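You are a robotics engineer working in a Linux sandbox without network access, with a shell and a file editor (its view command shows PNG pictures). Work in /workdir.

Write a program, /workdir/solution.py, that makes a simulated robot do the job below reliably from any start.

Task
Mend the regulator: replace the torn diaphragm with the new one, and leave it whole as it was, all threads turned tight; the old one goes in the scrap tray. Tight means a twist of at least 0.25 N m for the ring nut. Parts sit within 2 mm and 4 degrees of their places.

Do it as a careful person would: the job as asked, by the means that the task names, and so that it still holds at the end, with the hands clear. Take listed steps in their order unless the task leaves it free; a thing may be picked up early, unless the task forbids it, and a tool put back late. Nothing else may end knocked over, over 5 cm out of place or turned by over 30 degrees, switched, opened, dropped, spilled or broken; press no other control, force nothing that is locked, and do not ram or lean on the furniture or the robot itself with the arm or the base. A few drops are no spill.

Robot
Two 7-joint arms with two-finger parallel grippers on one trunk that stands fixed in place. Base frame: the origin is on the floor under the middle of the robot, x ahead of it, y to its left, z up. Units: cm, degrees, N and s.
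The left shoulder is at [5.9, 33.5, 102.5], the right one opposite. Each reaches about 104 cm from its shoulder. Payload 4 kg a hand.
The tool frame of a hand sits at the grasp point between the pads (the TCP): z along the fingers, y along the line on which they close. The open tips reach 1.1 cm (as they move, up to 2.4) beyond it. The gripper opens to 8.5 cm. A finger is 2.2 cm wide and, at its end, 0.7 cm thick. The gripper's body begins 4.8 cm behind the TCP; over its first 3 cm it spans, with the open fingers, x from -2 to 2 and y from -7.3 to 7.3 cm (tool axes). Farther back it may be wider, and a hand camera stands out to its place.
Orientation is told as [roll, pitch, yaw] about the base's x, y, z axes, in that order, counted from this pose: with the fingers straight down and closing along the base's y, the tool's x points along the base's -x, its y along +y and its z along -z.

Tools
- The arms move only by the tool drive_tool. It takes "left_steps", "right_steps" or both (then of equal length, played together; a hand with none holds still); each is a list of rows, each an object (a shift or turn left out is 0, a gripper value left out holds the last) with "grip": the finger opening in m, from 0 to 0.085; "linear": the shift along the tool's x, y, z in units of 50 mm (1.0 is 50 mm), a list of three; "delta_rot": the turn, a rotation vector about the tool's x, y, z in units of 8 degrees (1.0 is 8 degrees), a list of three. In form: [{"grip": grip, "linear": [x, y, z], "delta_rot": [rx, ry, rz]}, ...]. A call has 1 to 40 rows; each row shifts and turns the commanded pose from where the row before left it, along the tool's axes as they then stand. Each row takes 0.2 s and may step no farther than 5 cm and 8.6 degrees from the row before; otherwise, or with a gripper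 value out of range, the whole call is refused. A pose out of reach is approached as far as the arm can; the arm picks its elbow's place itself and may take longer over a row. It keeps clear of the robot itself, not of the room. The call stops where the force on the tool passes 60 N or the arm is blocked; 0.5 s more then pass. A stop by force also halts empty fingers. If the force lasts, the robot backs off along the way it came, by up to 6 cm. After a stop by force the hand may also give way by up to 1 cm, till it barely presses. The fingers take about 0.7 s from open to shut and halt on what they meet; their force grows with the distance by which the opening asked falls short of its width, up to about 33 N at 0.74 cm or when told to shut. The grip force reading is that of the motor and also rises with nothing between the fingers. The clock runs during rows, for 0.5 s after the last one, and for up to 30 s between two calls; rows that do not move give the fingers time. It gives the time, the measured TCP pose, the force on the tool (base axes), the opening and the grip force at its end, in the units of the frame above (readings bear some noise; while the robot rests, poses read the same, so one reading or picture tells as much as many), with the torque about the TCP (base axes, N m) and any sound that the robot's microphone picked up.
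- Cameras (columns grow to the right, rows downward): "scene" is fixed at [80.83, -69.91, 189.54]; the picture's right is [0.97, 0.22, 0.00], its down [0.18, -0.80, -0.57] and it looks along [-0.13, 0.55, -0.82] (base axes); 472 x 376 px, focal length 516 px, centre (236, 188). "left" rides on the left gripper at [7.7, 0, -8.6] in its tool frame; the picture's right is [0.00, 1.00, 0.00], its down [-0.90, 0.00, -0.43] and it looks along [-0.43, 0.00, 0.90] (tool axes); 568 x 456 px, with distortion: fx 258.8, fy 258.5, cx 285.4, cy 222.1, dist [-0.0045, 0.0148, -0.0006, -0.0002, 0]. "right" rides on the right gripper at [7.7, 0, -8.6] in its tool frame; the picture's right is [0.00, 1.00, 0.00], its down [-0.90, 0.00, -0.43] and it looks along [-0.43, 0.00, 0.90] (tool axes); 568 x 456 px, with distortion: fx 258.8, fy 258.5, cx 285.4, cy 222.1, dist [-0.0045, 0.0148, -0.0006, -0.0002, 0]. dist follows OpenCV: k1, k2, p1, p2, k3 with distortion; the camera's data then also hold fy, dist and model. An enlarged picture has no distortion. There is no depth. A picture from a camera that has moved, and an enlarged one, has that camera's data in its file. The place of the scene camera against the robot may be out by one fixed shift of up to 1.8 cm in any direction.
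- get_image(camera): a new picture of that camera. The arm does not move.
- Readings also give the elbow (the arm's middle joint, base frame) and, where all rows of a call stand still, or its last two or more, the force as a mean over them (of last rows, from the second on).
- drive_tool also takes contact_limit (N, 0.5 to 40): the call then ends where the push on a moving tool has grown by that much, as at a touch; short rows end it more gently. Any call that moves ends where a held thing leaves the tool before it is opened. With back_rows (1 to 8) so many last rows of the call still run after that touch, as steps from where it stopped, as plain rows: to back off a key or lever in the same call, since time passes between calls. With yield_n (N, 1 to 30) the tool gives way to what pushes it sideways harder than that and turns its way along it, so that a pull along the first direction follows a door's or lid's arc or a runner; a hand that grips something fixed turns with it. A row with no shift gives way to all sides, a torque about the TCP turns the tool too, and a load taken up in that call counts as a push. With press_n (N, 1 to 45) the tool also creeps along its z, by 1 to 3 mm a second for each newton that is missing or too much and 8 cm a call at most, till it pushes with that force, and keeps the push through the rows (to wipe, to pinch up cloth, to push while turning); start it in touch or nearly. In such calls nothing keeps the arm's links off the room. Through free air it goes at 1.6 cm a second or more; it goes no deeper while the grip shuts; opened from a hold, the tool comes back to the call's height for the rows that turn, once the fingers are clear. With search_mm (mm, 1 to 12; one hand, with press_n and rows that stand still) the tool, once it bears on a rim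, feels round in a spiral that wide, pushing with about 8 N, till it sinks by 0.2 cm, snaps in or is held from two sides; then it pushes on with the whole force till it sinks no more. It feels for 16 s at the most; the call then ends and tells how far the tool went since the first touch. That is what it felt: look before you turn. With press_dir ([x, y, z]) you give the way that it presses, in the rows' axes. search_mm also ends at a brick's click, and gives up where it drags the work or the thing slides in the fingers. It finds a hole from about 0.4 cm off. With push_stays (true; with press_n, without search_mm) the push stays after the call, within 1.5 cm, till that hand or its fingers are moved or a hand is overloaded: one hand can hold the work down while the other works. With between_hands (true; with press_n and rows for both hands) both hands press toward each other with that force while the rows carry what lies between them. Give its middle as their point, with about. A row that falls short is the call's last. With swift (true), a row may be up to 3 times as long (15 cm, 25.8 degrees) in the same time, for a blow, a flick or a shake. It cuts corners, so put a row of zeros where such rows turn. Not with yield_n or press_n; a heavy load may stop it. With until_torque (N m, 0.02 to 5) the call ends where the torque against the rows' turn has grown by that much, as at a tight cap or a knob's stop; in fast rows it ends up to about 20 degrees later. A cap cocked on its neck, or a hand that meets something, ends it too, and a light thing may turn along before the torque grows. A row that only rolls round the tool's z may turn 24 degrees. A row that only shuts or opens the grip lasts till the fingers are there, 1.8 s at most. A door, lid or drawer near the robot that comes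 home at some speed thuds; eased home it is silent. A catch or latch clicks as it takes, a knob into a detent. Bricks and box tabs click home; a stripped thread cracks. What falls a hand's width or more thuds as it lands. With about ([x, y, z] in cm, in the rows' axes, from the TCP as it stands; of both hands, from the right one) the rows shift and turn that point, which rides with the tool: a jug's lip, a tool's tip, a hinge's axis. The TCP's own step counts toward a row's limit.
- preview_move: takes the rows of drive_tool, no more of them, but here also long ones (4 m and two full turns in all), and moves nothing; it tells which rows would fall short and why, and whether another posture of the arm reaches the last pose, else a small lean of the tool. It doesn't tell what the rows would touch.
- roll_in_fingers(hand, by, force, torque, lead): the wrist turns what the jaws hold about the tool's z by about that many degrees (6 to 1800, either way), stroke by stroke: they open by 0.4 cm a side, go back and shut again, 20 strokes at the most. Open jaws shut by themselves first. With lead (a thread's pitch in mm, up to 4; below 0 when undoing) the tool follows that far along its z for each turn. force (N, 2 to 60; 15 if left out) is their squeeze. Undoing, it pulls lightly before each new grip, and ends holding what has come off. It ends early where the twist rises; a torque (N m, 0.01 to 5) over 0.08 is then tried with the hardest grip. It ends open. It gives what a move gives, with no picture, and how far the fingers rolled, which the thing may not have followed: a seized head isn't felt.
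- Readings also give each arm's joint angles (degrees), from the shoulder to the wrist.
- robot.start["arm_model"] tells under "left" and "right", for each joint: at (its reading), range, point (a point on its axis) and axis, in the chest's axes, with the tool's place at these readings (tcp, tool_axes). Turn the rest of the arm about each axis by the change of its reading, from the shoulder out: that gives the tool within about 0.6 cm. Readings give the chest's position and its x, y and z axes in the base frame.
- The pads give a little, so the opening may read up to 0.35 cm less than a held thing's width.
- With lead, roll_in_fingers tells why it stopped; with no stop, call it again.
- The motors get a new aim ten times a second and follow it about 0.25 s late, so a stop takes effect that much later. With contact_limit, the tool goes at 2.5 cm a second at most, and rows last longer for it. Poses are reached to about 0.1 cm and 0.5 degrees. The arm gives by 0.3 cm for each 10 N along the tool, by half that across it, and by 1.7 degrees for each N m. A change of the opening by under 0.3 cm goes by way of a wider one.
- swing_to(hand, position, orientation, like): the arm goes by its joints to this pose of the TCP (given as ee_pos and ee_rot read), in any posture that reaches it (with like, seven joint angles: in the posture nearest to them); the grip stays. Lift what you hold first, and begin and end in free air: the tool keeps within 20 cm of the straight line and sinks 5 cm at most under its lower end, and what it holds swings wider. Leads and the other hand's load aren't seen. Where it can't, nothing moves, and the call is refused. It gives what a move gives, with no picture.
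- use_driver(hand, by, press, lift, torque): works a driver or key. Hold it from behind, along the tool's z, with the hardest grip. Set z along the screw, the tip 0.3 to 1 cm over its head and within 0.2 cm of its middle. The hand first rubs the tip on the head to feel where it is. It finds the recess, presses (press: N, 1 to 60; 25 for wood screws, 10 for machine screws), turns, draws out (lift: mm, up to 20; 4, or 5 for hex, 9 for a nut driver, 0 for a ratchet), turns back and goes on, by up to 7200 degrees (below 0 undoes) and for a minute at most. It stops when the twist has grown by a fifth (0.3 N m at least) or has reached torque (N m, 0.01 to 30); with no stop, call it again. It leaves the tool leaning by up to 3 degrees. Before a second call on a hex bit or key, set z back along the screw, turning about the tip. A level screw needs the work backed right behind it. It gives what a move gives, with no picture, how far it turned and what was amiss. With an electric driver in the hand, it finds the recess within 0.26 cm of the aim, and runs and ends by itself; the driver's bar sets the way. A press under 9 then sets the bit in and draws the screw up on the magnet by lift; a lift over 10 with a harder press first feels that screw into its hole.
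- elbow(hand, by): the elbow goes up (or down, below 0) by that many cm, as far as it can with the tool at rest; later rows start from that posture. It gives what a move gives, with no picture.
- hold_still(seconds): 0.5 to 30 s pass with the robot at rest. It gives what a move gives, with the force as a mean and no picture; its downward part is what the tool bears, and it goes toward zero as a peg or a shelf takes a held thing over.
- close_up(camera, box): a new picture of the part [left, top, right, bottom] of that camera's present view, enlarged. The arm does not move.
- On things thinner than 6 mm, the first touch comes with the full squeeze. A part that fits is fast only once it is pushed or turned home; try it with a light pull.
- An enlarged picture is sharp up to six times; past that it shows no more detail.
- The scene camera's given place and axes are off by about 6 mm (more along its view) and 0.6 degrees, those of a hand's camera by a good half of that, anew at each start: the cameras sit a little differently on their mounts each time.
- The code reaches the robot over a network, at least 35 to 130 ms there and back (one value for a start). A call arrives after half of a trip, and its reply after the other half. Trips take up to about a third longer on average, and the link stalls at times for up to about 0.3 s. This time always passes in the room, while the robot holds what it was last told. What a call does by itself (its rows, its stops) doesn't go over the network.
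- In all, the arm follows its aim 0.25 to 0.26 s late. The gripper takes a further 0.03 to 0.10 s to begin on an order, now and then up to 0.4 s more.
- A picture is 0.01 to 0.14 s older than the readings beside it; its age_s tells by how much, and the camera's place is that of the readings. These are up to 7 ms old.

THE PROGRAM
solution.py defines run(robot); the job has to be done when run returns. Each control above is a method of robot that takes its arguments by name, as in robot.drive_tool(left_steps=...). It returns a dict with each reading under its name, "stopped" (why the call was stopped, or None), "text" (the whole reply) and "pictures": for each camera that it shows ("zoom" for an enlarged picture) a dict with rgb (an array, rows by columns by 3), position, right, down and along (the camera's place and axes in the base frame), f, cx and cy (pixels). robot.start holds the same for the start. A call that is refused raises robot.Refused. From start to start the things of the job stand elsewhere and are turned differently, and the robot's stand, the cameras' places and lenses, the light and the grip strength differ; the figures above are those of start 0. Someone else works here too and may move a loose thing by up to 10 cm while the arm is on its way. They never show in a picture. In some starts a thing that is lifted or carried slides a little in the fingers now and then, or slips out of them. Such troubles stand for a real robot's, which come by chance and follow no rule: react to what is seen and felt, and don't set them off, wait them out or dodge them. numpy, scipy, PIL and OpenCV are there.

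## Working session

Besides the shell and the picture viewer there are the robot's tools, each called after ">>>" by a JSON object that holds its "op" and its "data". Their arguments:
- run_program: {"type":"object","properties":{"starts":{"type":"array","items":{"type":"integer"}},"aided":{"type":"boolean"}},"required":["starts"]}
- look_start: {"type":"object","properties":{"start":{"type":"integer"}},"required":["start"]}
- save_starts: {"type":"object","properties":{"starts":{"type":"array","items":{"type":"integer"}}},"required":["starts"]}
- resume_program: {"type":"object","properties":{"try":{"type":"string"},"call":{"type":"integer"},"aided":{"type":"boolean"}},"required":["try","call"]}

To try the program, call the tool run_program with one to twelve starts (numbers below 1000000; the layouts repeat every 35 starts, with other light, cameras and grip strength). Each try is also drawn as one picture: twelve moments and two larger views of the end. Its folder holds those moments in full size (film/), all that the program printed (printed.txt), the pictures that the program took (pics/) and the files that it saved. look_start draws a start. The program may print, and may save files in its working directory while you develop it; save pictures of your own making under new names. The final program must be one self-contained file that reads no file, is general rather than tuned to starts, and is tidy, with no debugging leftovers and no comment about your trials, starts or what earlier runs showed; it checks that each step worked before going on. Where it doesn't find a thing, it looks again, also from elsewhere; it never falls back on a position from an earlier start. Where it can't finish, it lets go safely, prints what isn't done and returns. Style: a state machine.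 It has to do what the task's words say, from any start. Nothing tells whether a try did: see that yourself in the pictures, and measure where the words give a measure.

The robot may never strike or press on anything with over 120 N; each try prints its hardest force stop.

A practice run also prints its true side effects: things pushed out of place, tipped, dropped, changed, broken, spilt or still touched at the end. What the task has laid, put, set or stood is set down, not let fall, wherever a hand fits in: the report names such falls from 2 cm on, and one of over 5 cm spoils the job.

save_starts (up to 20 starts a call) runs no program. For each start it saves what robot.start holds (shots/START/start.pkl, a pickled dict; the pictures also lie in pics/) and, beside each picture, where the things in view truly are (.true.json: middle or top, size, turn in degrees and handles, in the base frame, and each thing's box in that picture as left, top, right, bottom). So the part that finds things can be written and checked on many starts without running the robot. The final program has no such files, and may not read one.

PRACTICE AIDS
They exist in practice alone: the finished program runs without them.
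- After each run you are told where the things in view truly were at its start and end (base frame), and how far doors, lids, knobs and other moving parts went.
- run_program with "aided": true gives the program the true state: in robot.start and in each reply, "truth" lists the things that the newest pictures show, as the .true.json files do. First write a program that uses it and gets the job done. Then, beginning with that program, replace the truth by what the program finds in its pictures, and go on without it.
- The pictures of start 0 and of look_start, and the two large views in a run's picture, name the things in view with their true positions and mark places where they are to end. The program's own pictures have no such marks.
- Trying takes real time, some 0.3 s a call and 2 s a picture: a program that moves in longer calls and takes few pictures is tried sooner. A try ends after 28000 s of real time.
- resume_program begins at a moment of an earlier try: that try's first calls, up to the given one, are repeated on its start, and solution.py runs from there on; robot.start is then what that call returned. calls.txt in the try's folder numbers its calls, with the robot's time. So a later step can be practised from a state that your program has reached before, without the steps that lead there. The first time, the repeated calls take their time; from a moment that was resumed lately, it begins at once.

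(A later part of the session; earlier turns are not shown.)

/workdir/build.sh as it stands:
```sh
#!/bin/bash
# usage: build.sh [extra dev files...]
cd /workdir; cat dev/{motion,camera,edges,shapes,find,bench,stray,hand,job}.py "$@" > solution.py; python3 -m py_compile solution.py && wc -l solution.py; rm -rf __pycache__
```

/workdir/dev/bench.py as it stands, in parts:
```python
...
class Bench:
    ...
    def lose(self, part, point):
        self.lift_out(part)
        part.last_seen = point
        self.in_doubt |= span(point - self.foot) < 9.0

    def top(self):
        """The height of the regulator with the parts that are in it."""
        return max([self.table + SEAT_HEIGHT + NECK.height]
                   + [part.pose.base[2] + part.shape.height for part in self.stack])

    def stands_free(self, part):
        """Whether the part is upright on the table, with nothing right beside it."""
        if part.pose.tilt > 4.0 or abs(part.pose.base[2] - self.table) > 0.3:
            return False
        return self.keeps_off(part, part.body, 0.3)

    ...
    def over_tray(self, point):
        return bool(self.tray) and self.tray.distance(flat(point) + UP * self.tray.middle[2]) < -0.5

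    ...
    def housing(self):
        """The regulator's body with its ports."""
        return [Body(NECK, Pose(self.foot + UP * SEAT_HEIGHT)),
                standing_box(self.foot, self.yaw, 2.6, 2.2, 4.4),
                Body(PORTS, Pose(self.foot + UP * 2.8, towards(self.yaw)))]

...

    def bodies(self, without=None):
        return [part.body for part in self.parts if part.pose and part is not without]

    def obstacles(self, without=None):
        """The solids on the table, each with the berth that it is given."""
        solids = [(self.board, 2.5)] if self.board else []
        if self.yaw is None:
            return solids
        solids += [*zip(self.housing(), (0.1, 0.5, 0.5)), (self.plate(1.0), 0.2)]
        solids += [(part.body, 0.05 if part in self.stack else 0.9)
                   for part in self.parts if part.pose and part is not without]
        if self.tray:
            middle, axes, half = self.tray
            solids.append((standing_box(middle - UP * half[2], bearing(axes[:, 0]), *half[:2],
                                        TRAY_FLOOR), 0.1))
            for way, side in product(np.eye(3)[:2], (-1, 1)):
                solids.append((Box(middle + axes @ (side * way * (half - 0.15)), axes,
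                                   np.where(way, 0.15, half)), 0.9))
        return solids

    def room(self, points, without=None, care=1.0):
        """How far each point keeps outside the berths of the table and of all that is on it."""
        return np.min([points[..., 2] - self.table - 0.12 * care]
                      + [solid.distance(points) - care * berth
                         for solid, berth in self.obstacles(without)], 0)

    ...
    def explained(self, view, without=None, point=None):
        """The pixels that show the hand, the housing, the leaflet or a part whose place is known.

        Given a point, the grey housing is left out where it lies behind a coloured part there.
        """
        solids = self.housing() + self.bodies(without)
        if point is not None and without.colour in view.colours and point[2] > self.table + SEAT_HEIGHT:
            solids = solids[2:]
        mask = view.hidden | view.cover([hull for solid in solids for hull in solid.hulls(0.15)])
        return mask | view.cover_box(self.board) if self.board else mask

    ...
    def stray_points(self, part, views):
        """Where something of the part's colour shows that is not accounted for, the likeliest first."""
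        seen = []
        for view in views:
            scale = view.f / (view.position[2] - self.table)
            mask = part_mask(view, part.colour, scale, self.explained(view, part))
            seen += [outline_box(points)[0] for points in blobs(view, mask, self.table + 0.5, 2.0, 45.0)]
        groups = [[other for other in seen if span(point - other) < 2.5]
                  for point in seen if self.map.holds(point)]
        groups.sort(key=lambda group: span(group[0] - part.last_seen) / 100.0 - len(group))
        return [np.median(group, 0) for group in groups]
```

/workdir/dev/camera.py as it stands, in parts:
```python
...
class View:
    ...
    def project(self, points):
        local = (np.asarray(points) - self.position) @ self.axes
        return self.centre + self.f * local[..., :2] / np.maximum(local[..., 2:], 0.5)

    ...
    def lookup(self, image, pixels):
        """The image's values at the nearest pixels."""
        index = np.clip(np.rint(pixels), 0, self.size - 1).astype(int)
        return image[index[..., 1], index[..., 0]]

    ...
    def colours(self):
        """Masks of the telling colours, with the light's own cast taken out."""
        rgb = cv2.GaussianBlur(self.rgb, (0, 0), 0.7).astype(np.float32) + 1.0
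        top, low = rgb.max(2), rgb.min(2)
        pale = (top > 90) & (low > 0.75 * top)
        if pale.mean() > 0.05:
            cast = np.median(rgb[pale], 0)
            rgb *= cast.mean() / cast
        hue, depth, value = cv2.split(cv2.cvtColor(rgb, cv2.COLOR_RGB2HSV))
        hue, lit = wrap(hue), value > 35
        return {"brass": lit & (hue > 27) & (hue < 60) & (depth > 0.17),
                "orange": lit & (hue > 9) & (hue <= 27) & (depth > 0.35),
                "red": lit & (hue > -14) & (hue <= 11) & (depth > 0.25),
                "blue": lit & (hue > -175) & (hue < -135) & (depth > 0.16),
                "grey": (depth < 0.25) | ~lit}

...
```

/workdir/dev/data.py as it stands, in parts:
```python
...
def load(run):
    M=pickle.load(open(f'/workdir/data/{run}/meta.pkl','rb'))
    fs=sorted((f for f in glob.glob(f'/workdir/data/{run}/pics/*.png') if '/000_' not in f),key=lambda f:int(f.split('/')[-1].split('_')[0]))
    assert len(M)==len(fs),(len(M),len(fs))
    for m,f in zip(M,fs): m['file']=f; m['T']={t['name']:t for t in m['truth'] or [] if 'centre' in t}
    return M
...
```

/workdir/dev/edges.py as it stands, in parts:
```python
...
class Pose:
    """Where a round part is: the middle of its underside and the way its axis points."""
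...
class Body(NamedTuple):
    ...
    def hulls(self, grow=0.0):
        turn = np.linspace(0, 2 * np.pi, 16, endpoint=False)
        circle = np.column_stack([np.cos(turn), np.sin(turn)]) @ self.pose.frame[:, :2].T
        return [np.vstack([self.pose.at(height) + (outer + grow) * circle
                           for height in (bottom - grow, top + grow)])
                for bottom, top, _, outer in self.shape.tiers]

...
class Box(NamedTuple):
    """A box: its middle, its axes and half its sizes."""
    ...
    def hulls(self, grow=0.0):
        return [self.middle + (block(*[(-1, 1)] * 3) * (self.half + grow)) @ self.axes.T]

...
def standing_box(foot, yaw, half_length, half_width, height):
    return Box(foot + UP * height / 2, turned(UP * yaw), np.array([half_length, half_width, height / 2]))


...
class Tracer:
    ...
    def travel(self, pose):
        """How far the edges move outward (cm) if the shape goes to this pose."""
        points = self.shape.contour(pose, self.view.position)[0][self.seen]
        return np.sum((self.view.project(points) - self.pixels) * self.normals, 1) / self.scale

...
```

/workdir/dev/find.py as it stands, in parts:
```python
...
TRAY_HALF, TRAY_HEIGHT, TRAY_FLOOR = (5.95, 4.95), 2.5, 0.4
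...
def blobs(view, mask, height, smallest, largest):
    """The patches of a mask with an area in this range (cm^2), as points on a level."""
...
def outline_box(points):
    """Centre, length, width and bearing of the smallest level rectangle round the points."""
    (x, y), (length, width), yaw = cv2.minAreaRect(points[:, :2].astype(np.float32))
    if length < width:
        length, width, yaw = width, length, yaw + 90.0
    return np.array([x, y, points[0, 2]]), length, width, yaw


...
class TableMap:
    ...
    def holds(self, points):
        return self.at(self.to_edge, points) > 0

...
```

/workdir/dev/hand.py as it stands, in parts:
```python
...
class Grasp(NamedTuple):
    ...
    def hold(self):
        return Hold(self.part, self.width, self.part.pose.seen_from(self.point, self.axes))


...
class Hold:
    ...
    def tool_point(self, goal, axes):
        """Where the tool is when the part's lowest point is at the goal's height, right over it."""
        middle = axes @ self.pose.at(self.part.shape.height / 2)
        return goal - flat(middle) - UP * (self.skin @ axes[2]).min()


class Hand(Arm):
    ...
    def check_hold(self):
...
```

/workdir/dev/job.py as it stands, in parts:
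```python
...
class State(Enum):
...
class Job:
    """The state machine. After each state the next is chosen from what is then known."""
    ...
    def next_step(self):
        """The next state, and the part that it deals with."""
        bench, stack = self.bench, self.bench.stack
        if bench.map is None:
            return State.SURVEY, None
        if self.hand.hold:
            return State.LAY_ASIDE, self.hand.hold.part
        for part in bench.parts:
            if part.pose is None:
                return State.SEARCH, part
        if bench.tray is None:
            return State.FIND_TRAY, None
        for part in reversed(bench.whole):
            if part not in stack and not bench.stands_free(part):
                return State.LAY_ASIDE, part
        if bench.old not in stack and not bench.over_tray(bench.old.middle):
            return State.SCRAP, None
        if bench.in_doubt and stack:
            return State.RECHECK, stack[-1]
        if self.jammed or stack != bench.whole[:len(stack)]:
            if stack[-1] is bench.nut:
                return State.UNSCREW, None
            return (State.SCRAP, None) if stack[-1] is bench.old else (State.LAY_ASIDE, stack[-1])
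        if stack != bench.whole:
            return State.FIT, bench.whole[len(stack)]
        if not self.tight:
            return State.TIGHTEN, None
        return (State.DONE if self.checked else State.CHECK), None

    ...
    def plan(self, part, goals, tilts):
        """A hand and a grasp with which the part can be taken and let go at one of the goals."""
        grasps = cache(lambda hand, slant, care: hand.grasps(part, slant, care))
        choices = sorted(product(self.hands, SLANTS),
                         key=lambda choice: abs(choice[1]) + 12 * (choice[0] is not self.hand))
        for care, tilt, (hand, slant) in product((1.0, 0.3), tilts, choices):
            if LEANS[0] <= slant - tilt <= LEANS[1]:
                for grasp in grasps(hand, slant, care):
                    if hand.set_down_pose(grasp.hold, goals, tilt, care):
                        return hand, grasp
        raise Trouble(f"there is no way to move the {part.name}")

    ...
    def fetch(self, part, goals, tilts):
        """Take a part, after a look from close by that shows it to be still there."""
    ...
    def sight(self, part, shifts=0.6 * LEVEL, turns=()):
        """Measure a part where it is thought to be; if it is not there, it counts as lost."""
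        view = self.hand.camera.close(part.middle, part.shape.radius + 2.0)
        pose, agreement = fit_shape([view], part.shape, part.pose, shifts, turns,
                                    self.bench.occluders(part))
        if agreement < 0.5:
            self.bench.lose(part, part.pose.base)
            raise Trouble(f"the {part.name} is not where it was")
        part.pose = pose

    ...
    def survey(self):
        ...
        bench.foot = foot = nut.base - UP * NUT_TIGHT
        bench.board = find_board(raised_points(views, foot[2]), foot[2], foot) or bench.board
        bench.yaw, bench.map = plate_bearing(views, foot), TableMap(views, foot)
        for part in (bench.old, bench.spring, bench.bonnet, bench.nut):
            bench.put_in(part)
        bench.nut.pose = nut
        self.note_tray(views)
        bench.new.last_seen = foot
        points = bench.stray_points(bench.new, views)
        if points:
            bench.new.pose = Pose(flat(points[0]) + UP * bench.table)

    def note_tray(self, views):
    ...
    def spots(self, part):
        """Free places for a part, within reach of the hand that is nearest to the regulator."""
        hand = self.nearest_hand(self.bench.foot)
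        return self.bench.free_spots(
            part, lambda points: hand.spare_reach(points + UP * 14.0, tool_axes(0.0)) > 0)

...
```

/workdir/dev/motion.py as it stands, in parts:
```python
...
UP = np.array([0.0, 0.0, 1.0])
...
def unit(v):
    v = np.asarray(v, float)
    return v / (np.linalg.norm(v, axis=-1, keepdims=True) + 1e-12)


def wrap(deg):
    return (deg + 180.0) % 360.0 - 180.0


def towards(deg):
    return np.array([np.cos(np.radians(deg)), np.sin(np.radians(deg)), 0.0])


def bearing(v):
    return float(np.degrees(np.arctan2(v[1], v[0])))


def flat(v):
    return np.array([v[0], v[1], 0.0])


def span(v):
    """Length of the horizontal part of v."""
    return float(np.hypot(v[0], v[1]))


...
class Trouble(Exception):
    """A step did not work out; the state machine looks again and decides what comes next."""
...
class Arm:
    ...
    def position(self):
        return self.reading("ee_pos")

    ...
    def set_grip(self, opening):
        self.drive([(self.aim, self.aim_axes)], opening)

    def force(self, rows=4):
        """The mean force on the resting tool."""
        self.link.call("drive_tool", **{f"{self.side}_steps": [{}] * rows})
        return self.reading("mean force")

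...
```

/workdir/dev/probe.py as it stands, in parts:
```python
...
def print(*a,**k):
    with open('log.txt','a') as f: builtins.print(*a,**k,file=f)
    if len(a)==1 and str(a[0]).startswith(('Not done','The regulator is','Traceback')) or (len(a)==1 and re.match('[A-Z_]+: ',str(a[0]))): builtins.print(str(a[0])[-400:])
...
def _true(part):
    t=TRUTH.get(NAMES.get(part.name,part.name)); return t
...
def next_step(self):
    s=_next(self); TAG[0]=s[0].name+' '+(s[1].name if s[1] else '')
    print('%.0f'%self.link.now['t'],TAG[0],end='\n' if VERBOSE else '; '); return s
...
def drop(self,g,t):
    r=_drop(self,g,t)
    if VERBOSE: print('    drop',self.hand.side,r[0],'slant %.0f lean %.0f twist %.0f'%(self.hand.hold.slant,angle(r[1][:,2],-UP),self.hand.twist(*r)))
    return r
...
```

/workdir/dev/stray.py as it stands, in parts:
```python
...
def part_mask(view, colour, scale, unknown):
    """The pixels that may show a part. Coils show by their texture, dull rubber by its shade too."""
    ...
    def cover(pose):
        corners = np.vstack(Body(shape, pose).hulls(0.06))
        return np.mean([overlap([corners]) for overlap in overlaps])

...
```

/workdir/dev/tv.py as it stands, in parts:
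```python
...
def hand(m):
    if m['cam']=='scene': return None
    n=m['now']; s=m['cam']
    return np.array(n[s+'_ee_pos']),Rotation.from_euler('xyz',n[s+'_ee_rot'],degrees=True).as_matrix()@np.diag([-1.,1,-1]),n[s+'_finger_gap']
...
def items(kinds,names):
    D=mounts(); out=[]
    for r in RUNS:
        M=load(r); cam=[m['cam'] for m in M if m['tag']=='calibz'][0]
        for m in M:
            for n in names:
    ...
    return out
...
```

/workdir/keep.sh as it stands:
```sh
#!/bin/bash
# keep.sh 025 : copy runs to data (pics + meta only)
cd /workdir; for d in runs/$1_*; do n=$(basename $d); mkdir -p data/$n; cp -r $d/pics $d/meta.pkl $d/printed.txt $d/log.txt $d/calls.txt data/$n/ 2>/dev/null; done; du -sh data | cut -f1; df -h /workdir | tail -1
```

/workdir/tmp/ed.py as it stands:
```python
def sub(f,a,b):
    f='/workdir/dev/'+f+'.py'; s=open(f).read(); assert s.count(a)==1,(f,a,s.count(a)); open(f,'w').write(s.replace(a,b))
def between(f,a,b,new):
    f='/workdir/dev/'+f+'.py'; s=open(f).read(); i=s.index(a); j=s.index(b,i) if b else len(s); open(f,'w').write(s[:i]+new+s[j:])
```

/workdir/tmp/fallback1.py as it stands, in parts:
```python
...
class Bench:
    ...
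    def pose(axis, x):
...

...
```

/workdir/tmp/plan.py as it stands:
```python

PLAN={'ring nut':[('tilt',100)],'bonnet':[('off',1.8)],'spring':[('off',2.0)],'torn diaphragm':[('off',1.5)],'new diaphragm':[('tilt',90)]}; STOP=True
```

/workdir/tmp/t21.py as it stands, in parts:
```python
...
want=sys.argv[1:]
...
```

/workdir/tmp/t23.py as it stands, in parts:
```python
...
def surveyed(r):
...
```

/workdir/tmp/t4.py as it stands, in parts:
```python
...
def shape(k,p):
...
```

View /workdir/tmp/a.png

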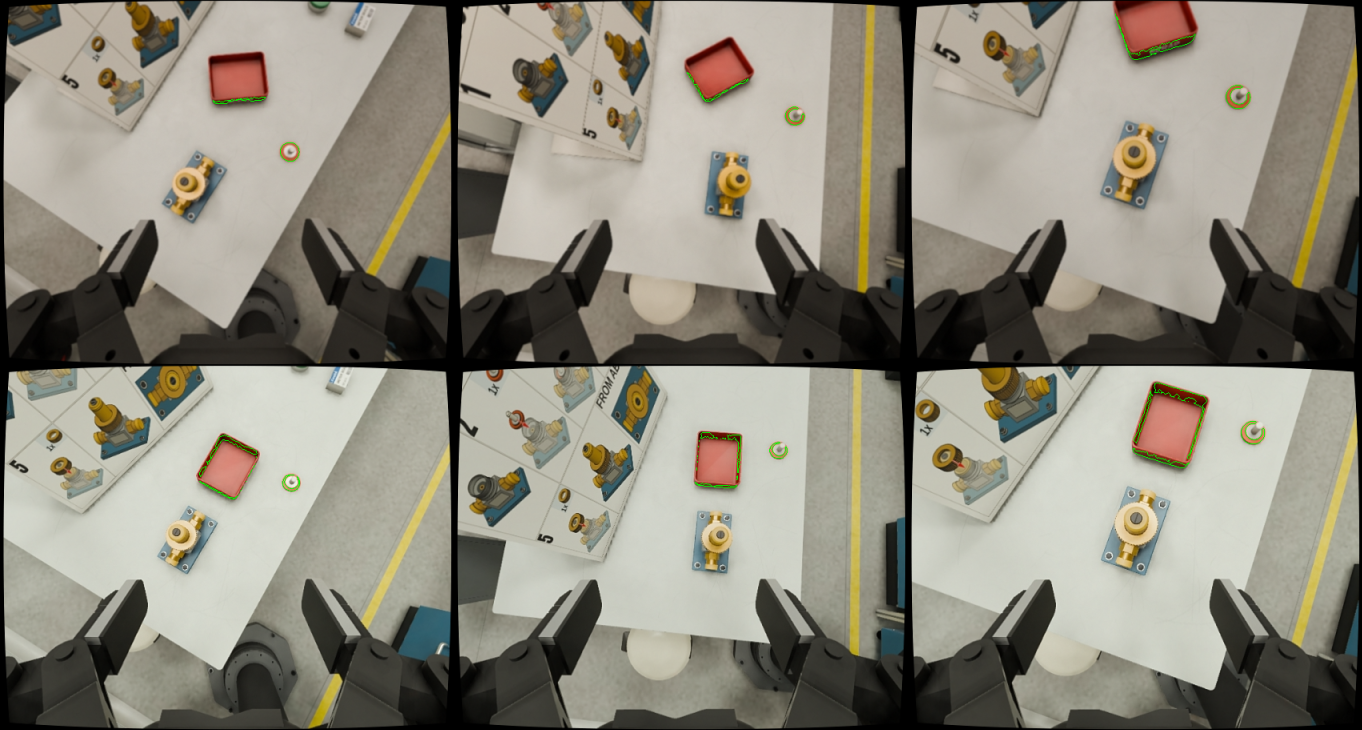

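```bash
cd /workdir; export OMP_NUM_THREADS=1; cat > tmp/e.py <<'E'
from ed import *
between('bench','''        if self.tray:
            middle, axes, half = self.tray''','''    def room(self''','''        if self.tray:
            middle, axes, half = self.tray
            floor = standing_box(middle - UP * half[2], bearing(axes[:, 0]), *half[:2], TRAY_FLOOR)
            solids += [(floor, 0.1)] + [(wall, 0.9) for wall in self.tray_walls()]
        return solids

''')
sub('bench','''    def bodies(self, without=None):''','''    def tray_walls(self):
        middle, axes, half = self.tray
        return [Box(middle + axes @ (side * way * (half - 0.15)), axes, np.where(way, 0.15, half))
                for way, side in product(np.eye(3)[:2], (-1, 1))]

    def bodies(self, without=None):''')
sub('bench','''        Given a point, the grey housing is left out where it lies behind a coloured part there.
        """
        solids = self.housing() + self.bodies(without)
''','''        In the search for a part the tray's walls count too. Given a point, the grey housing is
        left out where it lies behind a coloured part there.
        """
        solids = self.housing() + self.bodies(without)
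        if without and self.tray:
            solids += self.tray_walls()
''')
between('bench','''        seen = []
        for view in views:''',None,'''        seen, longest = [], part.shape.height + 2.0 * part.shape.radius + 1.5
        for view in views:
            scale = view.f / (view.position[2] - self.table)
            mask = part_mask(view, part.colour, scale, self.explained(view, part))
            for points in blobs(view, mask, self.table + 0.5, 2.0, 45.0):
                middle, length, width, _ = outline_box(points)
                if self.map.holds(middle):
                    seen.append((middle, min(width / part.shape.radius, longest / length, 1.0) ** 2))

        def worth(point):
            votes = sum(vote for other, vote in seen if span(point - other) < 2.5)
            return votes - span(point - part.last_seen) / 100.0
        found = []
        for point in sorted((point for point, _ in seen), key=worth, reverse=True):
            if all(span(point - other) > 2.5 for other in found):
                found.append(point)
        return found
''')
sub('job','''        points = bench.stray_points(bench.new, views)
        if points:
            bench.new.pose = Pose(flat(points[0]) + UP * bench.table)
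''','''        bench.new.last_seen = next(iter(bench.stray_points(bench.new, views)), foot)
''')
sub('job','''        raise Trouble(f"there is no way to move the {part.name}")''','''        self.bench.lose(part, part.pose.base)
        raise Trouble(f"there is no way to move the {part.name}")''')
sub('job','''        for part in bench.parts:
            if part.pose is None:
                return State.SEARCH, part
        if bench.tray is None:
            return State.FIND_TRAY, None
''','''        if bench.tray is None:
            return State.FIND_TRAY, None
        for part in bench.parts:
            if part.pose is None:
                return State.SEARCH, part
''')
E
cd tmp && python3 e.py; cd ..; python3 tmp/t23.py $(ls data | grep "^03[2-4]\|^02[89]"); cat >> tmp/t24.py <<'E'
exec(open('/workdir/tmp/t23.py').read().split('if __name__')[0])
for r in sys.argv[1:]:
    V,b,T=surveyed(r); v=V[2]
    rgb_=cv2.GaussianBlur(v.rgb,(0,0),.7).astype(np.float32)+1; top,low=rgb_.max(2),rgb_.min(2); pale=(top>90)&(low>.75*top); cast=np.median(rgb_[pale],0); rgb_*=cast.mean()/cast
    h,s,val=cv2.split(cv2.cvtColor(rgb_,cv2.COLOR_RGB2HSV)); h=wrap(h)
    c=np.array(T['diaphragm']['centre']); ring=v.project([[c[0],c[1],74.38]+1.7*towards(a) for a in range(0,360,10)])
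    tr=v.cover(b.tray.hulls(-.2))&(s>.35)
    print(r,'disc hue',np.percentile(v.lookup(h,ring),[10,50,90]),'val',np.percentile(v.lookup(val,ring),[10,50])/cast.mean(),'| tray hue',np.percentile(h[tr],[2,50,90,98]),'val of hue>9',np.percentile(val[tr&(h>9)],[50,95])/cast.mean() if (tr&(h>9)).any() else '')
E
python3 tmp/t24.py $(ls data | grep "^03[2-4]\|^02[89]")
```

```text
028_start12 [84.3, -7.6, 75.1] [array([83.4, -7.6])]
028_start15 [67.1, 33.1, 75.1] [array([66.9, 33.5])]
028_start17 [75.7, -22.9, 75.1] [array([ 75.4, -22.2])]
028_start2 [67.4, -20.6, 75.1] [array([ 67.4, -18.7])]
028_start5 [71.0, -20.5, 75.1] [array([ 70.7, -19.9])]
028_start6 [67.0, -15.9, 75.1] [array([ 66.9, -15.2])]
029_start2 [67.4, -20.6, 75.1] [array([ 67.4, -19. ])]
029_start5 [71.0, -20.5, 75.1] [array([ 70.8, -20. ])]
032_start0 [64.0, 6.0, 75.1] [array([64. ,  5.8])]
032_start15 [67.1, 33.1, 75.1] [array([66.7, 33.4])]
033_start1 [61.1, 32.2, 75.1] [array([60.7, 32.6])]
033_start17 [75.7, -22.9, 75.1] [array([ 75.7, -22.3])]
034_start35 [64.0, 6.0, 75.1] [array([63.9,  5.7])]
034_start36 [61.1, 32.2, 75.1] [array([60.8, 32.8])]
034_start37 [67.4, -20.6, 75.1] [array([ 67.4, -19.1])]
034_start38 [59.1, 16.6, 75.1] [array([59.1, 16.2])]
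034_start39 [66.2, -6.8, 75.1] [array([66.2, -6.3])]
034_start40 [71.0, -20.5, 75.1] [array([ 70.8, -19.7])]
034_start41 [67.0, -15.9, 75.1] [array([ 67.2, -15.3]), array([80.6, -5.4])]
034_start42 [55.6, -9.5, 75.1] [array([55.7, -9.1])]
034_start43 [69.0, -19.0, 75.1] [array([ 69. , -18.3])]
034_start44 [71.8, 1.0, 75.1] [array([71.3,  0.9])]
028_start12 disc hue [14.52 15.32 16.03] val [1.06 1.1 ] | tray hue [1.64 3.53 5.   5.9 ] val of hue>9 [0.62 0.62]
028_start15 disc hue [15.69 16.53 16.88] val [1.02 1.05] | tray hue [2.81 5.31 6.73 8.51] val of hue>9 [0.63 0.71]
028_start17 disc hue [16.88 18.42 20.54] val [1.07 1.13] | tray hue [2.12 5.48 7.64 8.93] val of hue>9 [0.66 0.77]
028_start2 disc hue [14.37 14.93 15.49] val [1.05 1.1 ] | tray hue [2.34 3.9  6.45 7.11] val of hue>9 [0.06 0.35]
028_start5 disc hue [11.15 15.84 17.18] val [0.95 1.01] | tray hue [2.97 4.77 6.37 8.22] val of hue>9 [0.52 0.6 ]
028_start6 disc hue [14.64 16.76 17.68] val [1.06 1.09] | tray hue [3.14 4.53 6.   7.5 ] val of hue>9 [0.64 0.67]
029_start2 disc hue [14.16 15.09 15.81] val [1.04 1.1 ] | tray hue [2.38 3.89 6.45 7.08] val of hue>9 [0.03 0.05]
029_start5 disc hue [ 9.95 16.12 17.24] val [0.97 1.02] | tray hue [2.83 4.43 6.51 8.39] val of hue>9 [0.43 0.55]
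032_start0 disc hue [16.71 17.06 17.73] val [1.   1.03] | tray hue [1.7  4.27 5.55 7.16] val of hue>9 [0.53 0.58]
032_start15 disc hue [15.73 16.51 17.36] val [1.01 1.05] | tray hue [3.04 5.36 6.85 8.9 ] val of hue>9 [0.56 0.68]
033_start1 disc hue [15.22 16.41 17.16] val [1.04 1.08] | tray hue [3.13 4.21 7.19 7.99] val of hue>9 [0.41 0.46]
033_start17 disc hue [15.13 18.34 21.11] val [1.06 1.11] | tray hue [2.12 5.46 7.63 8.8 ] val of hue>9 [0.66 0.76]
034_start35 disc hue [16.78 17.32 17.82] val [1.02 1.05] | tray hue [2.49 4.05 6.18 8.15] val of hue>9 [0.55 0.65]
034_start36 disc hue [14.41 15.92 16.81] val [1.04 1.07] | tray hue [4.39 5.81 8.99 9.94] val of hue>9 [0.65 0.8 ]
034_start37 disc hue [15.28 16.08 16.56] val [1.07 1.11] | tray hue [2.39 5.26 6.43 7.02] val of hue>9 [0.04 0.46]
034_start38 disc hue [16.31 16.96 17.62] val [1.03 1.05] | tray hue [1.91 4.56 6.   7.26] val of hue>9 [0.3  0.33]
034_start39 disc hue [13.99 14.77 15.74] val [1.03 1.06] | tray hue [3.28 4.68 8.03 9.34] val of hue>9 [0.71 0.82]
034_start40 disc hue [13.87 15.91 17.18] val [1.05 1.07] | tray hue [ 3.89  5.46  9.73 10.87] val of hue>9 [0.54 0.81]
034_start41 disc hue [12.44 17.12 18.5 ] val [0.98 1.03] | tray hue [2.52 5.88 7.3  9.32] val of hue>9 [0.55 0.69]
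034_start42 disc hue [15.94 16.65 17.03] val [1.07 1.09] | tray hue [ 4.38  5.92  9.57 10.61] val of hue>9 [0.56 0.83]
034_start43 disc hue [16.21 17.16 18.27] val [1.01 1.05] | tray hue [1.73 4.48 6.18 8.49] val of hue>9 [0.5 0.6]
034_start44 disc hue [13.36 14.48 15.94] val [1.04 1.06] | tray hue [ 4.66  6.91  9.66 10.94] val of hue>9 [0.59 0.77]
```

```bash
cd /workdir; export OMP_NUM_THREADS=1; cat > tmp/e.py <<'E'
from ed import *
sub('camera','(hue > 9) & (hue <= 27)','(hue > 11.5) & (hue <= 27)')
sub('camera','(hue > -14) & (hue <= 11)','(hue > -14) & (hue <= 12)')
E
cd tmp && python3 e.py; cd ..; cat > dev/tumble.py <<'E'


# ---- development only: tumbles parts on purpose, to practise the recovery
_next3=Job.next_step
TODO=[]
def sabotage(self,part,kind,x):
    b=self.bench; spots=self.spots(part); print('  SABOTAGE',part.name,kind,x)
    tilts=[x,-x] if kind in('tilt','flip') else [0]
    keep=part.topples; part.topples=180
    try:
        if not self.hand.hold: self.fetch(part,spots,tilts)
        goal,axes=self.drop(spots,tilts+[np.sign(x)*60])
    finally: part.topples=keep
    h=self.hand
    if kind=='tilt': goal=goal+UP*1.0
    if kind=='fall': goal=goal+UP*x
    if kind=='off': goal=flat(b.foot)+UP*(b.top()+.8)+x*unit(flat(goal-b.foot)); axes=h.aim_axes
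    h.travel(h.hold.tool_point(goal,axes),axes); h.set_grip(h.hold.width+1.5); h.force(8); h.check_hold()
def next_step3(self):
    s=_next3(self); b=self.bench
    if b.map is None:
        TODO[:]=PLANS[int(sum(map(abs,self.link.now['left_ee_pos']))*1000)%len(PLANS)] if isinstance(PLANS,list) else PLANS[min(PLANS,key=lambda k:np.linalg.norm(np.subtract(STARTS[k],self.link.now['left_ee_pos'])))]
        return s
    part=s[1] or (b.old if s[0] is State.SCRAP else None)
    if s[0] is State.SEARCH:
        t=_true(part)
        if t and t['centre'][2]<60: return State.DONE,None
    calm=all(p.pose and (p in b.stack or b.stands_free(p) or p is b.old and b.over_tray(p.middle)) or (self.hand.hold and self.hand.hold.part is p and abs(self.hand.hold.slant)<30) for p in b.parts) and not b.in_doubt*len(b.stack)
    if s[0] in(State.UNSCREW,State.LAY_ASIDE,State.SCRAP,State.FIT) and calm:
        if not TODO and STOP: return State.DONE,None
        if TODO:
            name,kind,x=TODO[0]; p=[q for q in b.parts if q.name==name][0]
            if kind=='off': ok=p is part
            else: ok=not self.hand.hold and (p not in b.stack or p is part)
            if ok:
                TODO.pop(0)
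                try: sabotage(self,p,kind,x)
                except Trouble as e: print('  (sabotage) '+str(e))
                return self.next_step()
    return s
Job.next_step=next_step3
MOST_VISITS=20
E
cat > tmp/mkplan.py <<'E'
import pickle,sys
def mk(plans,stop=True):
    st={k:pickle.load(open(f'/workdir/shots/{k}/start.pkl','rb'))['left_ee_pos'] for k in plans}
    open('/workdir/tmp/plan.py','w').write(f'\nPLANS={plans!r}\nSTARTS={ {k:[float(x) for x in v] for k,v in st.items()}!r}\nSTOP={stop}\n')
E
cd tmp; python3 - <<'E'
from mkplan import mk
N,B,S,D,O='ring nut','bonnet','spring','new diaphragm','torn diaphragm'
mk({0:[(D,'tilt',100),(N,'tilt',110)],3:[(N,'tilt',110),(B,'tilt',90)],12:[(D,'tilt',95),(B,'off',1.8)],14:[(N,'off',1.2),(B,'off',1.0),(O,'off',1.5)],
    17:[(N,'off',2.5),(B,'off',1.8)],18:[(D,'fall',6),(N,'fall',6),(B,'fall',6),(S,'fall',6)]})
E
cd ..; ./build.sh tmp/plan.py dev/probe.py dev/tumble.py; python3 -c "import solution"
```

```text
2203 solution.py
```

>>> {"op": "run_program", "data": {"starts": [0,3,12,14,17,18], "aided": true}}

```text
start 0: the program ran to its end; ended at 277 s after 151 calls; force stops 0; side effects: none; picture: runs/035_start0/film.png
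truly, at the start (base frame, cm): diaphragm middle [64.0, 6.0, 75.1], turned -63.0 degrees; bonnet middle [57.3, -2.1, 82.3], turned -45.0 degrees; ring nut middle [57.3, -2.1, 80.2], turned -45.0 degrees; scrap tray top [74.4, -18.2, 74.4], turned -59.0 degrees; scrap tray middle [74.4, -18.2, 75.2], turned -59.0 degrees
truly, at the end (base frame, cm): diaphragm middle [64.0, 6.0, 75.1], turned -63.0 degrees; bonnet middle [57.3, -2.1, 82.3], turned -45.0 degrees; ring nut middle [70.2, -5.1, 74.8], turned -80.0 degrees; scrap tray top [74.4, -18.2, 74.4], turned -59.0 degrees
Not done: the new diaphragm is not in its place; the ring nut is not in its place; the torn diaphragm is not in the scrap tray; the ring nut is not tightened

start 3: the program ran to its end; ended at 323 s after 180 calls; force stops 0; side effects: none; picture: runs/035_start3/film.png
truly, at the start (base frame, cm): diaphragm middle [59.1, 16.6, 75.1], turned -38.0 degrees; bonnet middle [64.3, 4.9, 82.3], turned -45.0 degrees; ring nut middle [64.3, 4.9, 80.2], turned -45.0 degrees; scrap tray top [75.5, -19.1, 74.4], turned 47.0 degrees
truly, at the end (base frame, cm): diaphragm middle [59.1, 16.6, 75.1], turned -38.0 degrees; spring middle [64.3, 4.9, 81.8], turned -45.0 degrees; bonnet middle [57.4, -1.1, 76.4], turned -122.0 degrees; ring nut middle [63.3, -7.0, 74.8], turned -21.0 degrees; torn diaphragm middle [64.3, 4.9, 80.7], turned -45.0 degrees; scrap tray top [75.5, -19.1, 74.4], turned 47.0 degrees
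Not done: the new diaphragm is not in its place; the bonnet is not in its place; the ring nut is not in its place; the torn diaphragm is not in the scrap tray; the ring nut is not tightened

start 12: the program ran to its end; ended at 585 s after 301 calls; force stops 0; side effects: none; picture: runs/035_start12/film.png
truly, at the start (base frame, cm): diaphragm middle [84.3, -7.6, 75.1], turned 163.0 degrees; bonnet middle [64.3, 5.0, 82.3], turned -45.0 degrees; ring nut middle [64.3, 5.0, 80.2], turned -45.0 degrees; scrap tray top [61.2, -6.6, 74.4], turned 152.0 degrees; scrap tray middle [61.2, -6.6, 75.2], turned 152.0 degrees
truly, at the end (base frame, cm): diaphragm middle [56.8, 15.4, 75.1], turned -165.0 degrees; spring middle [64.2, 4.9, 81.8], turned -46.0 degrees; bonnet middle [50.3, -3.1, 76.4], turned -65.0 degrees; ring nut middle [53.4, 2.9, 74.8], turned -21.0 degrees; torn diaphragm middle [64.3, 4.9, 80.7], turned -45.0 degrees; scrap tray top [61.2, -6.6, 74.4], turned 152.0 degrees
truly, parts that move: brown kit box inner wall turns from 90 (shut) to 0 (open) degrees: 0 at the start, 0 to 0 on the way, 0 at the end; brown kit box wall top turns from 90 (shut) to 0 (open) degrees: -0 at the start, -0 to -0 on the way, -0 at the end; brown kit box front wall turns from 90 (shut) to 0 (open) degrees: -0 at the start, -0 to -0 on the way, -0 at the end; brown kit box left front ear turns from 90 (shut) to 0 (open) degrees: -0 at the start, -0 to -0 on the way, -0 at the end; brown kit box right front ear turns from 90 (shut) to 0 (open) degrees: -0 at the start, -0 to -0 on the way, -0 at the end
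LAY_ASIDE: the fingers met something on the way to the new diaphragm
Not done: the new diaphragm is not in its place; the bonnet is not in its place; the ring nut is not in its place; the torn diaphragm is not in the scrap tray; the ring nut is not tightened

start 14: the program ran to its end; ended at 503 s after 259 calls; force stops 0; side effects: none; picture: runs/035_start14/film.png
truly, at the start (base frame, cm): diaphragm middle [65.5, 31.2, 75.1], turned -144.0 degrees; bonnet middle [47.0, 44.0, 82.3], turned 0.0 degrees; ring nut middle [47.0, 44.0, 80.2], turned 0.0 degrees; scrap tray top [61.9, 48.2, 74.4], turned 143.0 degrees; regulator leaflet middle [51.2, 71.2, 87.3], turned -1.0 degrees; scrap tray middle [61.9, 48.2, 75.2], turned 143.0 degrees
truly, at the end (base frame, cm): diaphragm middle [65.5, 31.2, 75.1], turned -144.0 degrees; spring middle [53.1, 53.0, 75.7], turned -16.0 degrees; bonnet middle [40.1, 55.0, 76.4], turned 2.0 degrees; ring nut middle [47.4, 53.2, 74.8], turned 159.0 degrees; torn diaphragm middle [61.8, 48.2, 75.5], turned 0.0 degrees; scrap tray top [61.9, 48.2, 74.4], turned 143.0 degrees
Not done: the new diaphragm is not in its place; the spring is not in its place; the bonnet is not in its place; the ring nut is not in its place; the ring nut is not tightened

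start 17: the program ran to its end; ended at 225 s after 119 calls; force stops 0; side effects: reg nut on the floor; picture: runs/035_start17/film.png
truly, at the start (base frame, cm): diaphragm middle [75.7, -22.9, 75.1], turned -90.0 degrees; bonnet middle [64.3, 5.0, 82.3], turned -45.0 degrees; ring nut middle [64.3, 5.0, 80.2], turned -45.0 degrees; scrap tray top [83.1, -13.8, 74.4], turned -69.0 degrees
truly, at the end (base frame, cm): diaphragm middle [75.7, -22.9, 75.1], turned -90.0 degrees; bonnet middle [64.3, 4.9, 82.3], turned -45.0 degrees; ring nut middle [81.8, -1.6, 0.8], turned -86.0 degrees; scrap tray top [83.1, -13.8, 74.4], turned -69.0 degrees
truly, parts that move: brown kit box inner wall turns from 90 (shut) to 0 (open) degrees: 0 at the start, 0 to 0 on the way, 0 at the end; brown kit box right front ear turns from 90 (shut) to 0 (open) degrees: -0 at the start, -0 to -0 on the way, -0 at the end; brown kit box wall top turns from 90 (shut) to 0 (open) degrees: -0 at the start, -0 to -0 on the way, -0 at the end; brown kit box front wall turns from 90 (shut) to 0 (open) degrees: -0 at the start, -0 to -0 on the way, -0 at the end
Not done: the new diaphragm is not in its place; the ring nut is not in its place; the torn diaphragm is not in the scrap tray; the ring nut is not tightened

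start 18: the program ran to its end; ended at 392 s after 228 calls; force stops 0; side effects: none; picture: runs/035_start18/film.png
truly, at the start (base frame, cm): diaphragm middle [61.8, -5.6, 75.1], turned -25.0 degrees; bonnet middle [64.3, 5.0, 82.3], turned -45.0 degrees; ring nut middle [64.3, 5.0, 80.2], turned -45.0 degrees; scrap tray top [74.2, -20.6, 74.4], turned -56.0 degrees; scrap tray middle [74.2, -20.6, 75.2], turned -56.0 degrees
truly, at the end (base frame, cm): diaphragm middle [55.3, 0.0, 75.1], turned -35.0 degrees; spring middle [55.4, 11.0, 75.7], turned -105.0 degrees; bonnet middle [52.4, 5.9, 76.4], turned -39.0 degrees; ring nut middle [58.4, 16.0, 74.8], turned 128.0 degrees; torn diaphragm middle [64.3, 5.0, 80.7], turned -45.0 degrees; scrap tray top [74.2, -20.6, 74.4], turned -56.0 degrees
Not done: the new diaphragm is not in its place; the spring is not in its place; the bonnet is not in its place; the ring nut is not in its place; the torn diaphragm is not in the scrap tray; the ring nut is not tightened
```

```bash
cd /workdir; ./keep.sh 035 >/dev/null; for s in 0 3 12 14 17 18; do echo "== $s"; grep -v "fit#\|roll \|lower \|Not done" runs/035_start$s/log.txt | sed 's/array//g' | tr -s ' ' | cut -c1-170; done
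```

```text
== 0
0 SURVEY 
44 SEARCH new diaphragm
 LOCATE#28 new diaphragm at [64.51 5.89 74.48] -> (([64.04, 6.04, 75.03]), 'tilt 0') true ([64.0, 6.0, 75.1], 0) 3.3s
112 UNSCREW 
 SABOTAGE new diaphragm tilt 100
 (sabotage) there is no way to move the new diaphragm
112 SEARCH new diaphragm
 LOCATE#33 new diaphragm at [63.94 6.01 74.48] -> (([64.05, 6.09, 75.06]), 'tilt 1') true ([64.0, 6.0, 75.1], 0) 3.0s
142 UNSCREW 
237 LAY_ASIDE ring nut
 drop right [70.28 -5.09 73.98] slant 0 lean 0 twist 73
250 LAY_ASIDE bonnet
 SABOTAGE ring nut tilt 110
 (sabotage) there is no way to move the ring nut
250 SEARCH ring nut
 LOCATE#39 ring nut at [70.31 -4.89 74.48] -> (([70.24, -5.03, 74.78]), 'tilt 1') true ([70.2, -5.1, 74.8], 0) 3.5s
268 LAY_ASIDE bonnet
cpu 32
== 3
0 SURVEY 
42 SEARCH new diaphragm
 LOCATE#18 new diaphragm at [59.16 16.68 74.5 ] -> (([59.12, 16.6 , 75.06]), 'tilt 0') true ([59.1, 16.6, 75.1], 0) 3.0s
72 UNSCREW 
160 LAY_ASIDE ring nut
 drop left [63.36 -7.05 74. ] slant -0 lean 0 twist 134
173 LAY_ASIDE bonnet
 SABOTAGE ring nut tilt 110
 (sabotage) there is no way to move the ring nut
173 SEARCH ring nut
 LOCATE#34 ring nut at [63.44 -6.43 74.5 ] -> (([63.34, -7.03, 74.79]), 'tilt 0') true ([63.3, -7.0, 74.8], 0) 2.8s
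236 LAY_ASIDE bonnet
 SABOTAGE bonnet tilt 90
 drop right [57.36 -1.05 74. ] slant 70 lean 20 twist -47
 (sabotage) the bonnet is not in the fingers
261 SEARCH bonnet
 LOCATE#39 bonnet at [57.29 -0.2 74.5 ] -> (([57.27, -0.75, 75.71]), 'tilt 100') true ([57.3, -0.7, 75.8], 100) 5.2s
282 LAY_ASIDE bonnet
 drop right [57.36 -1.05 74. ] slant 70 lean 70 twist -45
314 LAY_ASIDE spring
cpu 30
== 12
0 SURVEY 
44 SEARCH new diaphragm
 LOCATE#28 new diaphragm at [84.06 -7.94 74.52] -> (([84.2 , -7.56, 75.05]), 'tilt 3') true ([84.3, -7.6, 75.1], 0) 3.2s
105 UNSCREW 
 SABOTAGE new diaphragm tilt 95
 drop right [60.36 15.96 74.02] slant 70 lean 25 twist 123
 (sabotage) the new diaphragm is not in the fingers
132 SEARCH new diaphragm
 LOCATE#34 new diaphragm at [59.85 16.37 74.52] -> (([59.27, 16.87, 75.1 ]), 'tilt 128') true ([59.2, 16.9, 75.1], 130) 2.4s
164 LAY_ASIDE new diaphragm
LAY_ASIDE: the fingers met something on the way to the new diaphragm
186 SEARCH new diaphragm
 LOCATE#39 new diaphragm at [59.95 16.43 74.52] -> (([59.35, 16.96, 75.13]), 'tilt 127') true ([59.3, 17.0, 75.1], 129) 2.5s
219 LAY_ASIDE new diaphragm
 drop right [57.36 15.96 74.02] slant 80 lean 50 twist -4
255 SEARCH new diaphragm
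 LOCATE#44 new diaphragm at [56.84 15.49 74.52] -> (([56.85, 15.38, 75.07]), 'tilt 0') true ([56.8, 15.4, 75.1], 0) 2.2s
288 UNSCREW 
378 LAY_ASIDE ring nut
 drop left [53.36 2.96 74.02] slant -0 lean 0 twist 132
391 LAY_ASIDE bonnet
 SABOTAGE bonnet off 1.8
 drop left [70.36 9.96 74.02] slant 0 lean 0 twist -10
 ! 404.4 ['heard: thud']
 (sabotage) the bonnet is not in the fingers
411 SEARCH bonnet
 LOCATE#48 bonnet at [64.36 4.96 83.52] -> (([73.53, 0.32, 75.74]), 'tilt 100') true ([73.6, 0.3, 75.8], 100) 5.8s
 LOCATE#51 bonnet at [73.53 0.32 75.74] -> (([73.63, 0.32, 75.74]), 'tilt 100') true ([73.6, 0.3, 75.8], 100) 7.4s
443 LAY_ASIDE bonnet
 drop right [50.36 -3.04 74.02] slant 120 lean 20 twist 36
480 SEARCH bonnet
 LOCATE#56 bonnet at [50.9 -3.26 74.52] -> (([50.37, -3.16, 75.82]), 'tilt 100') true ([50.4, -3.1, 75.7], 100) 6.7s
500 LAY_ASIDE bonnet
 drop right [50.36 -3.04 74.02] slant 60 lean 60 twist -26
526 SEARCH bonnet
 LOCATE#61 bonnet at [50.27 -2.6 74.52] -> (([50.33, -3.08, 76.31]), 'tilt 0') true ([50.3, -3.1, 76.4], 0) 7.8s
557 RECHECK spring
 LOCATE#64 spring at [64.36 4.96 81.72] -> (([64.26, 4.87, 81.9 ]), 'tilt 1') true ([64.2, 4.9, 81.8], 0) 1.9s
577 LAY_ASIDE spring
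cpu 72
== 14
0 SURVEY 
45 SEARCH new diaphragm
 LOCATE#18 new diaphragm at [65.45 31.25 74.51] -> (([65.46, 31.27, 74.96]), 'tilt 1') true ([65.5, 31.2, 75.1], 0) 3.6s
72 UNSCREW 
160 LAY_ASIDE ring nut
 SABOTAGE ring nut off 1.2
 drop left [48.02 53.97 74.01] slant 0 lean 0 twist 113
 (sabotage) the ring nut is not in the fingers
171 SEARCH ring nut
 LOCATE#21 ring nut at [47.02 43.97 84.51] -> None true ([47.1, 44.4, 83.3], 47) 2.8s
 LOCATE#26 ring nut at [50.98 37.8 74.51] -> None true ([47.1, 44.4, 83.3], 47) 0.4s
 LOCATE#29 ring nut at [43.95 49.81 74.51] -> (([47.37, 53.22, 74.71]), 'tilt 0') true ([47.4, 53.2, 74.8], 0) 3.9s
 LOCATE#32 ring nut at [47.37 53.22 74.71] -> (([47.42, 53.2 , 74.77]), 'tilt 1') true ([47.4, 53.2, 74.8], 0) 4.2s
278 RECHECK bonnet
 LOCATE#35 bonnet at [47.02 43.97 83.51] -> (([47.01, 43.94, 82.24]), 'tilt 0') true ([47.0, 43.9, 82.3], 0) 3.9s
300 LAY_ASIDE bonnet
 SABOTAGE bonnet off 1.0
 drop left [40.02 54.97 74.01] slant -0 lean 0 twist -18
 (sabotage) the bonnet is not in the fingers
325 SEARCH bonnet
 LOCATE#38 bonnet at [47.02 43.97 83.51] -> (([46.51, 44.69, 84.28]), 'tilt 31') true ([46.5, 44.7, 84.4], 32) 4.4s
339 LAY_ASIDE bonnet
 drop left [40.02 54.97 74.01] slant 0 lean 0 twist -18
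363 SEARCH bonnet
 LOCATE#43 bonnet at [39.83 55.45 74.51] -> (([40.05, 54.96, 76.25]), 'tilt 0') true ([40.1, 55.0, 76.4], 0) 5.5s
386 RECHECK spring
 LOCATE#46 spring at [47.02 43.97 81.71] -> (([47.07, 43.95, 81.88]), 'tilt 2') true ([47.1, 43.9, 81.8], 0) 1.4s
409 LAY_ASIDE spring
 drop left [53.02 52.97 74.01] slant 0 lean 0 twist -23
434 SCRAP 
 SABOTAGE torn diaphragm off 1.5
 drop left [69.02 55.97 74.01] slant -0 lean 0 twist -80
 (sabotage) the torn diaphragm is not in the fingers
453 SEARCH torn diaphragm
 LOCATE#50 torn diaphragm at [47.02 43.97 80.39] -> (([48.28, 44.69, 81.53]), 'tilt 0') true ([48.3, 44.7, 81.5], 0) 3.7s
468 SCRAP 
 drop left [61.86 48.1 74.41] slant 0 lean 0 twist -0
 drop left [61.86 48.2 74.41] slant 0 lean 0 twist -0
496 FIT new diaphragm
cpu 54
== 17
0 SURVEY 
42 SEARCH new diaphragm
 LOCATE#28 new diaphragm at [ 75.2 -22.92 74.58] -> (([ 75.7 , -22.96, 75. ]), 'tilt 2') true ([75.7, -22.9, 75.1], 0) 2.5s
106 UNSCREW 
207 LAY_ASIDE ring nut
 SABOTAGE ring nut off 2.5
 drop left [57.35 14.96 74.08] slant 0 lean 0 twist -76
 ! 214.8 ['heard: thud, thud']
 (sabotage) the ring nut is not in the fingers
220 SEARCH ring nut
cpu 15
== 18
0 SURVEY 
43 SEARCH new diaphragm
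 LOCATE#28 new diaphragm at [61.64 -5.31 74.52] -> (([61.78, -5.58, 75.03]), 'tilt 0') true ([61.8, -5.6, 75.1], 0) 2.6s
107 UNSCREW 
 SABOTAGE new diaphragm fall 6
 drop right [55.34 -0.03 74.02] slant 0 lean 0 twist -19
 (sabotage) the new diaphragm is not in the fingers
128 SEARCH new diaphragm
 LOCATE#34 new diaphragm at [55.33 -0.23 74.52] -> (([55.35, -0.03, 74.98]), 'tilt 1') true ([55.3, 0.0, 75.1], 0) 2.9s
147 UNSCREW 
242 LAY_ASIDE ring nut
 drop left [58.34 15.97 74.02] slant 0 lean 0 twist -93
258 LAY_ASIDE bonnet
 SABOTAGE ring nut fall 6
 drop left [58.34 15.97 74.02] slant -0 lean 0 twist -102
 (sabotage) the ring nut is not in the fingers
274 SEARCH ring nut
 LOCATE#41 ring nut at [58.64 16.1 74.52] -> (([58.42, 16.01, 74.75]), 'tilt 1') true ([58.4, 16.0, 74.8], 0) 2.8s
295 LAY_ASIDE bonnet
 SABOTAGE bonnet fall 6
 drop left [52.34 5.97 74.02] slant -0 lean 0 twist 0
 (sabotage) the bonnet is not in the fingers
319 SEARCH bonnet
 LOCATE#46 bonnet at [52.34 5.52 74.52] -> (([52.35, 5.95, 76.23]), 'tilt 0') true ([52.4, 5.9, 76.4], 0) 4.6s
340 LAY_ASIDE spring
 SABOTAGE spring fall 6
 drop left [55.34 10.97 74.02] slant 0 lean 0 twist -66
 (sabotage) the spring is not in the fingers
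364 SEARCH spring
 LOCATE#51 spring at [55.37 10.59 74.52] -> (([55.26, 10.98, 75.72]), 'tilt 0') true ([55.4, 11.0, 75.7], 0) 0.8s
386 SCRAP 
cpu 32
```

```bash
cd /workdir; export OMP_NUM_THREADS=1; python3 tmp/t21.py 035_14:21 035_14:26 035_14:38 035_12:34; cat runs/035_start14/calls.txt | sed -n 92,112p | tr '\n' ';'
```

```text
035_start12 34 [(array([58.9, 17.1, 74.4]), 128, np.float64(0.97)), (array([61.1, 16.2, 76.3]), 51, np.float64(0.96)), (array([58.9, 17. , 74.4]), 128, np.float64(0.96)), (array([58.8, 17.1, 74.8]), 130, np.float64(0.96)), (array([58.8, 17.1, 74.8]), 130, np.float64(0.96)), (array([60.9, 16.3, 74.8]), 130, np.float64(0.74)), (array([60.9, 16.3, 74.8]), 130, np.float64(0.74)), (array([59.9, 16.7, 75.7]), 0, np.float64(0.64))]
035_start14 21 [(array([46.9, 45.3, 84.2]), 59, np.float64(0.69)), (array([46.3, 45.5, 85.2]), 95, np.float64(0.51)), (array([46.9, 43.8, 85.5]), 84, np.float64(0.51))]
035_start14 26 []
035_start14 38 [(array([46.7, 44.5, 84.1]), 25, np.float64(0.72)), (array([46.7, 44.5, 84.2]), 23, np.float64(0.72)), (array([46.8, 44.5, 84. ]), 140, np.float64(0.62))]
92 183.1 s drive_tool;93 183.9 s drive_tool;94 184.0 s close_up;95 184.9 s drive_tool;96 188.8 s drive_tool;97 189.0 s close_up;98 195.4 s drive_tool;99 196.3 s drive_tool;100 196.4 s get_image;101 199.3 s drive_tool;102 204.0 s swing_to;103 207.1 s drive_tool;104 210.2 s drive_tool;105 210.3 s get_image;106 214.8 s drive_tool;107 217.6 s swing_to;108 221.4 s drive_tool;109 225.3 s drive_tool;110 225.4 s close_up;111 226.5 s drive_tool;112 230.4 s drive_tool;
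```

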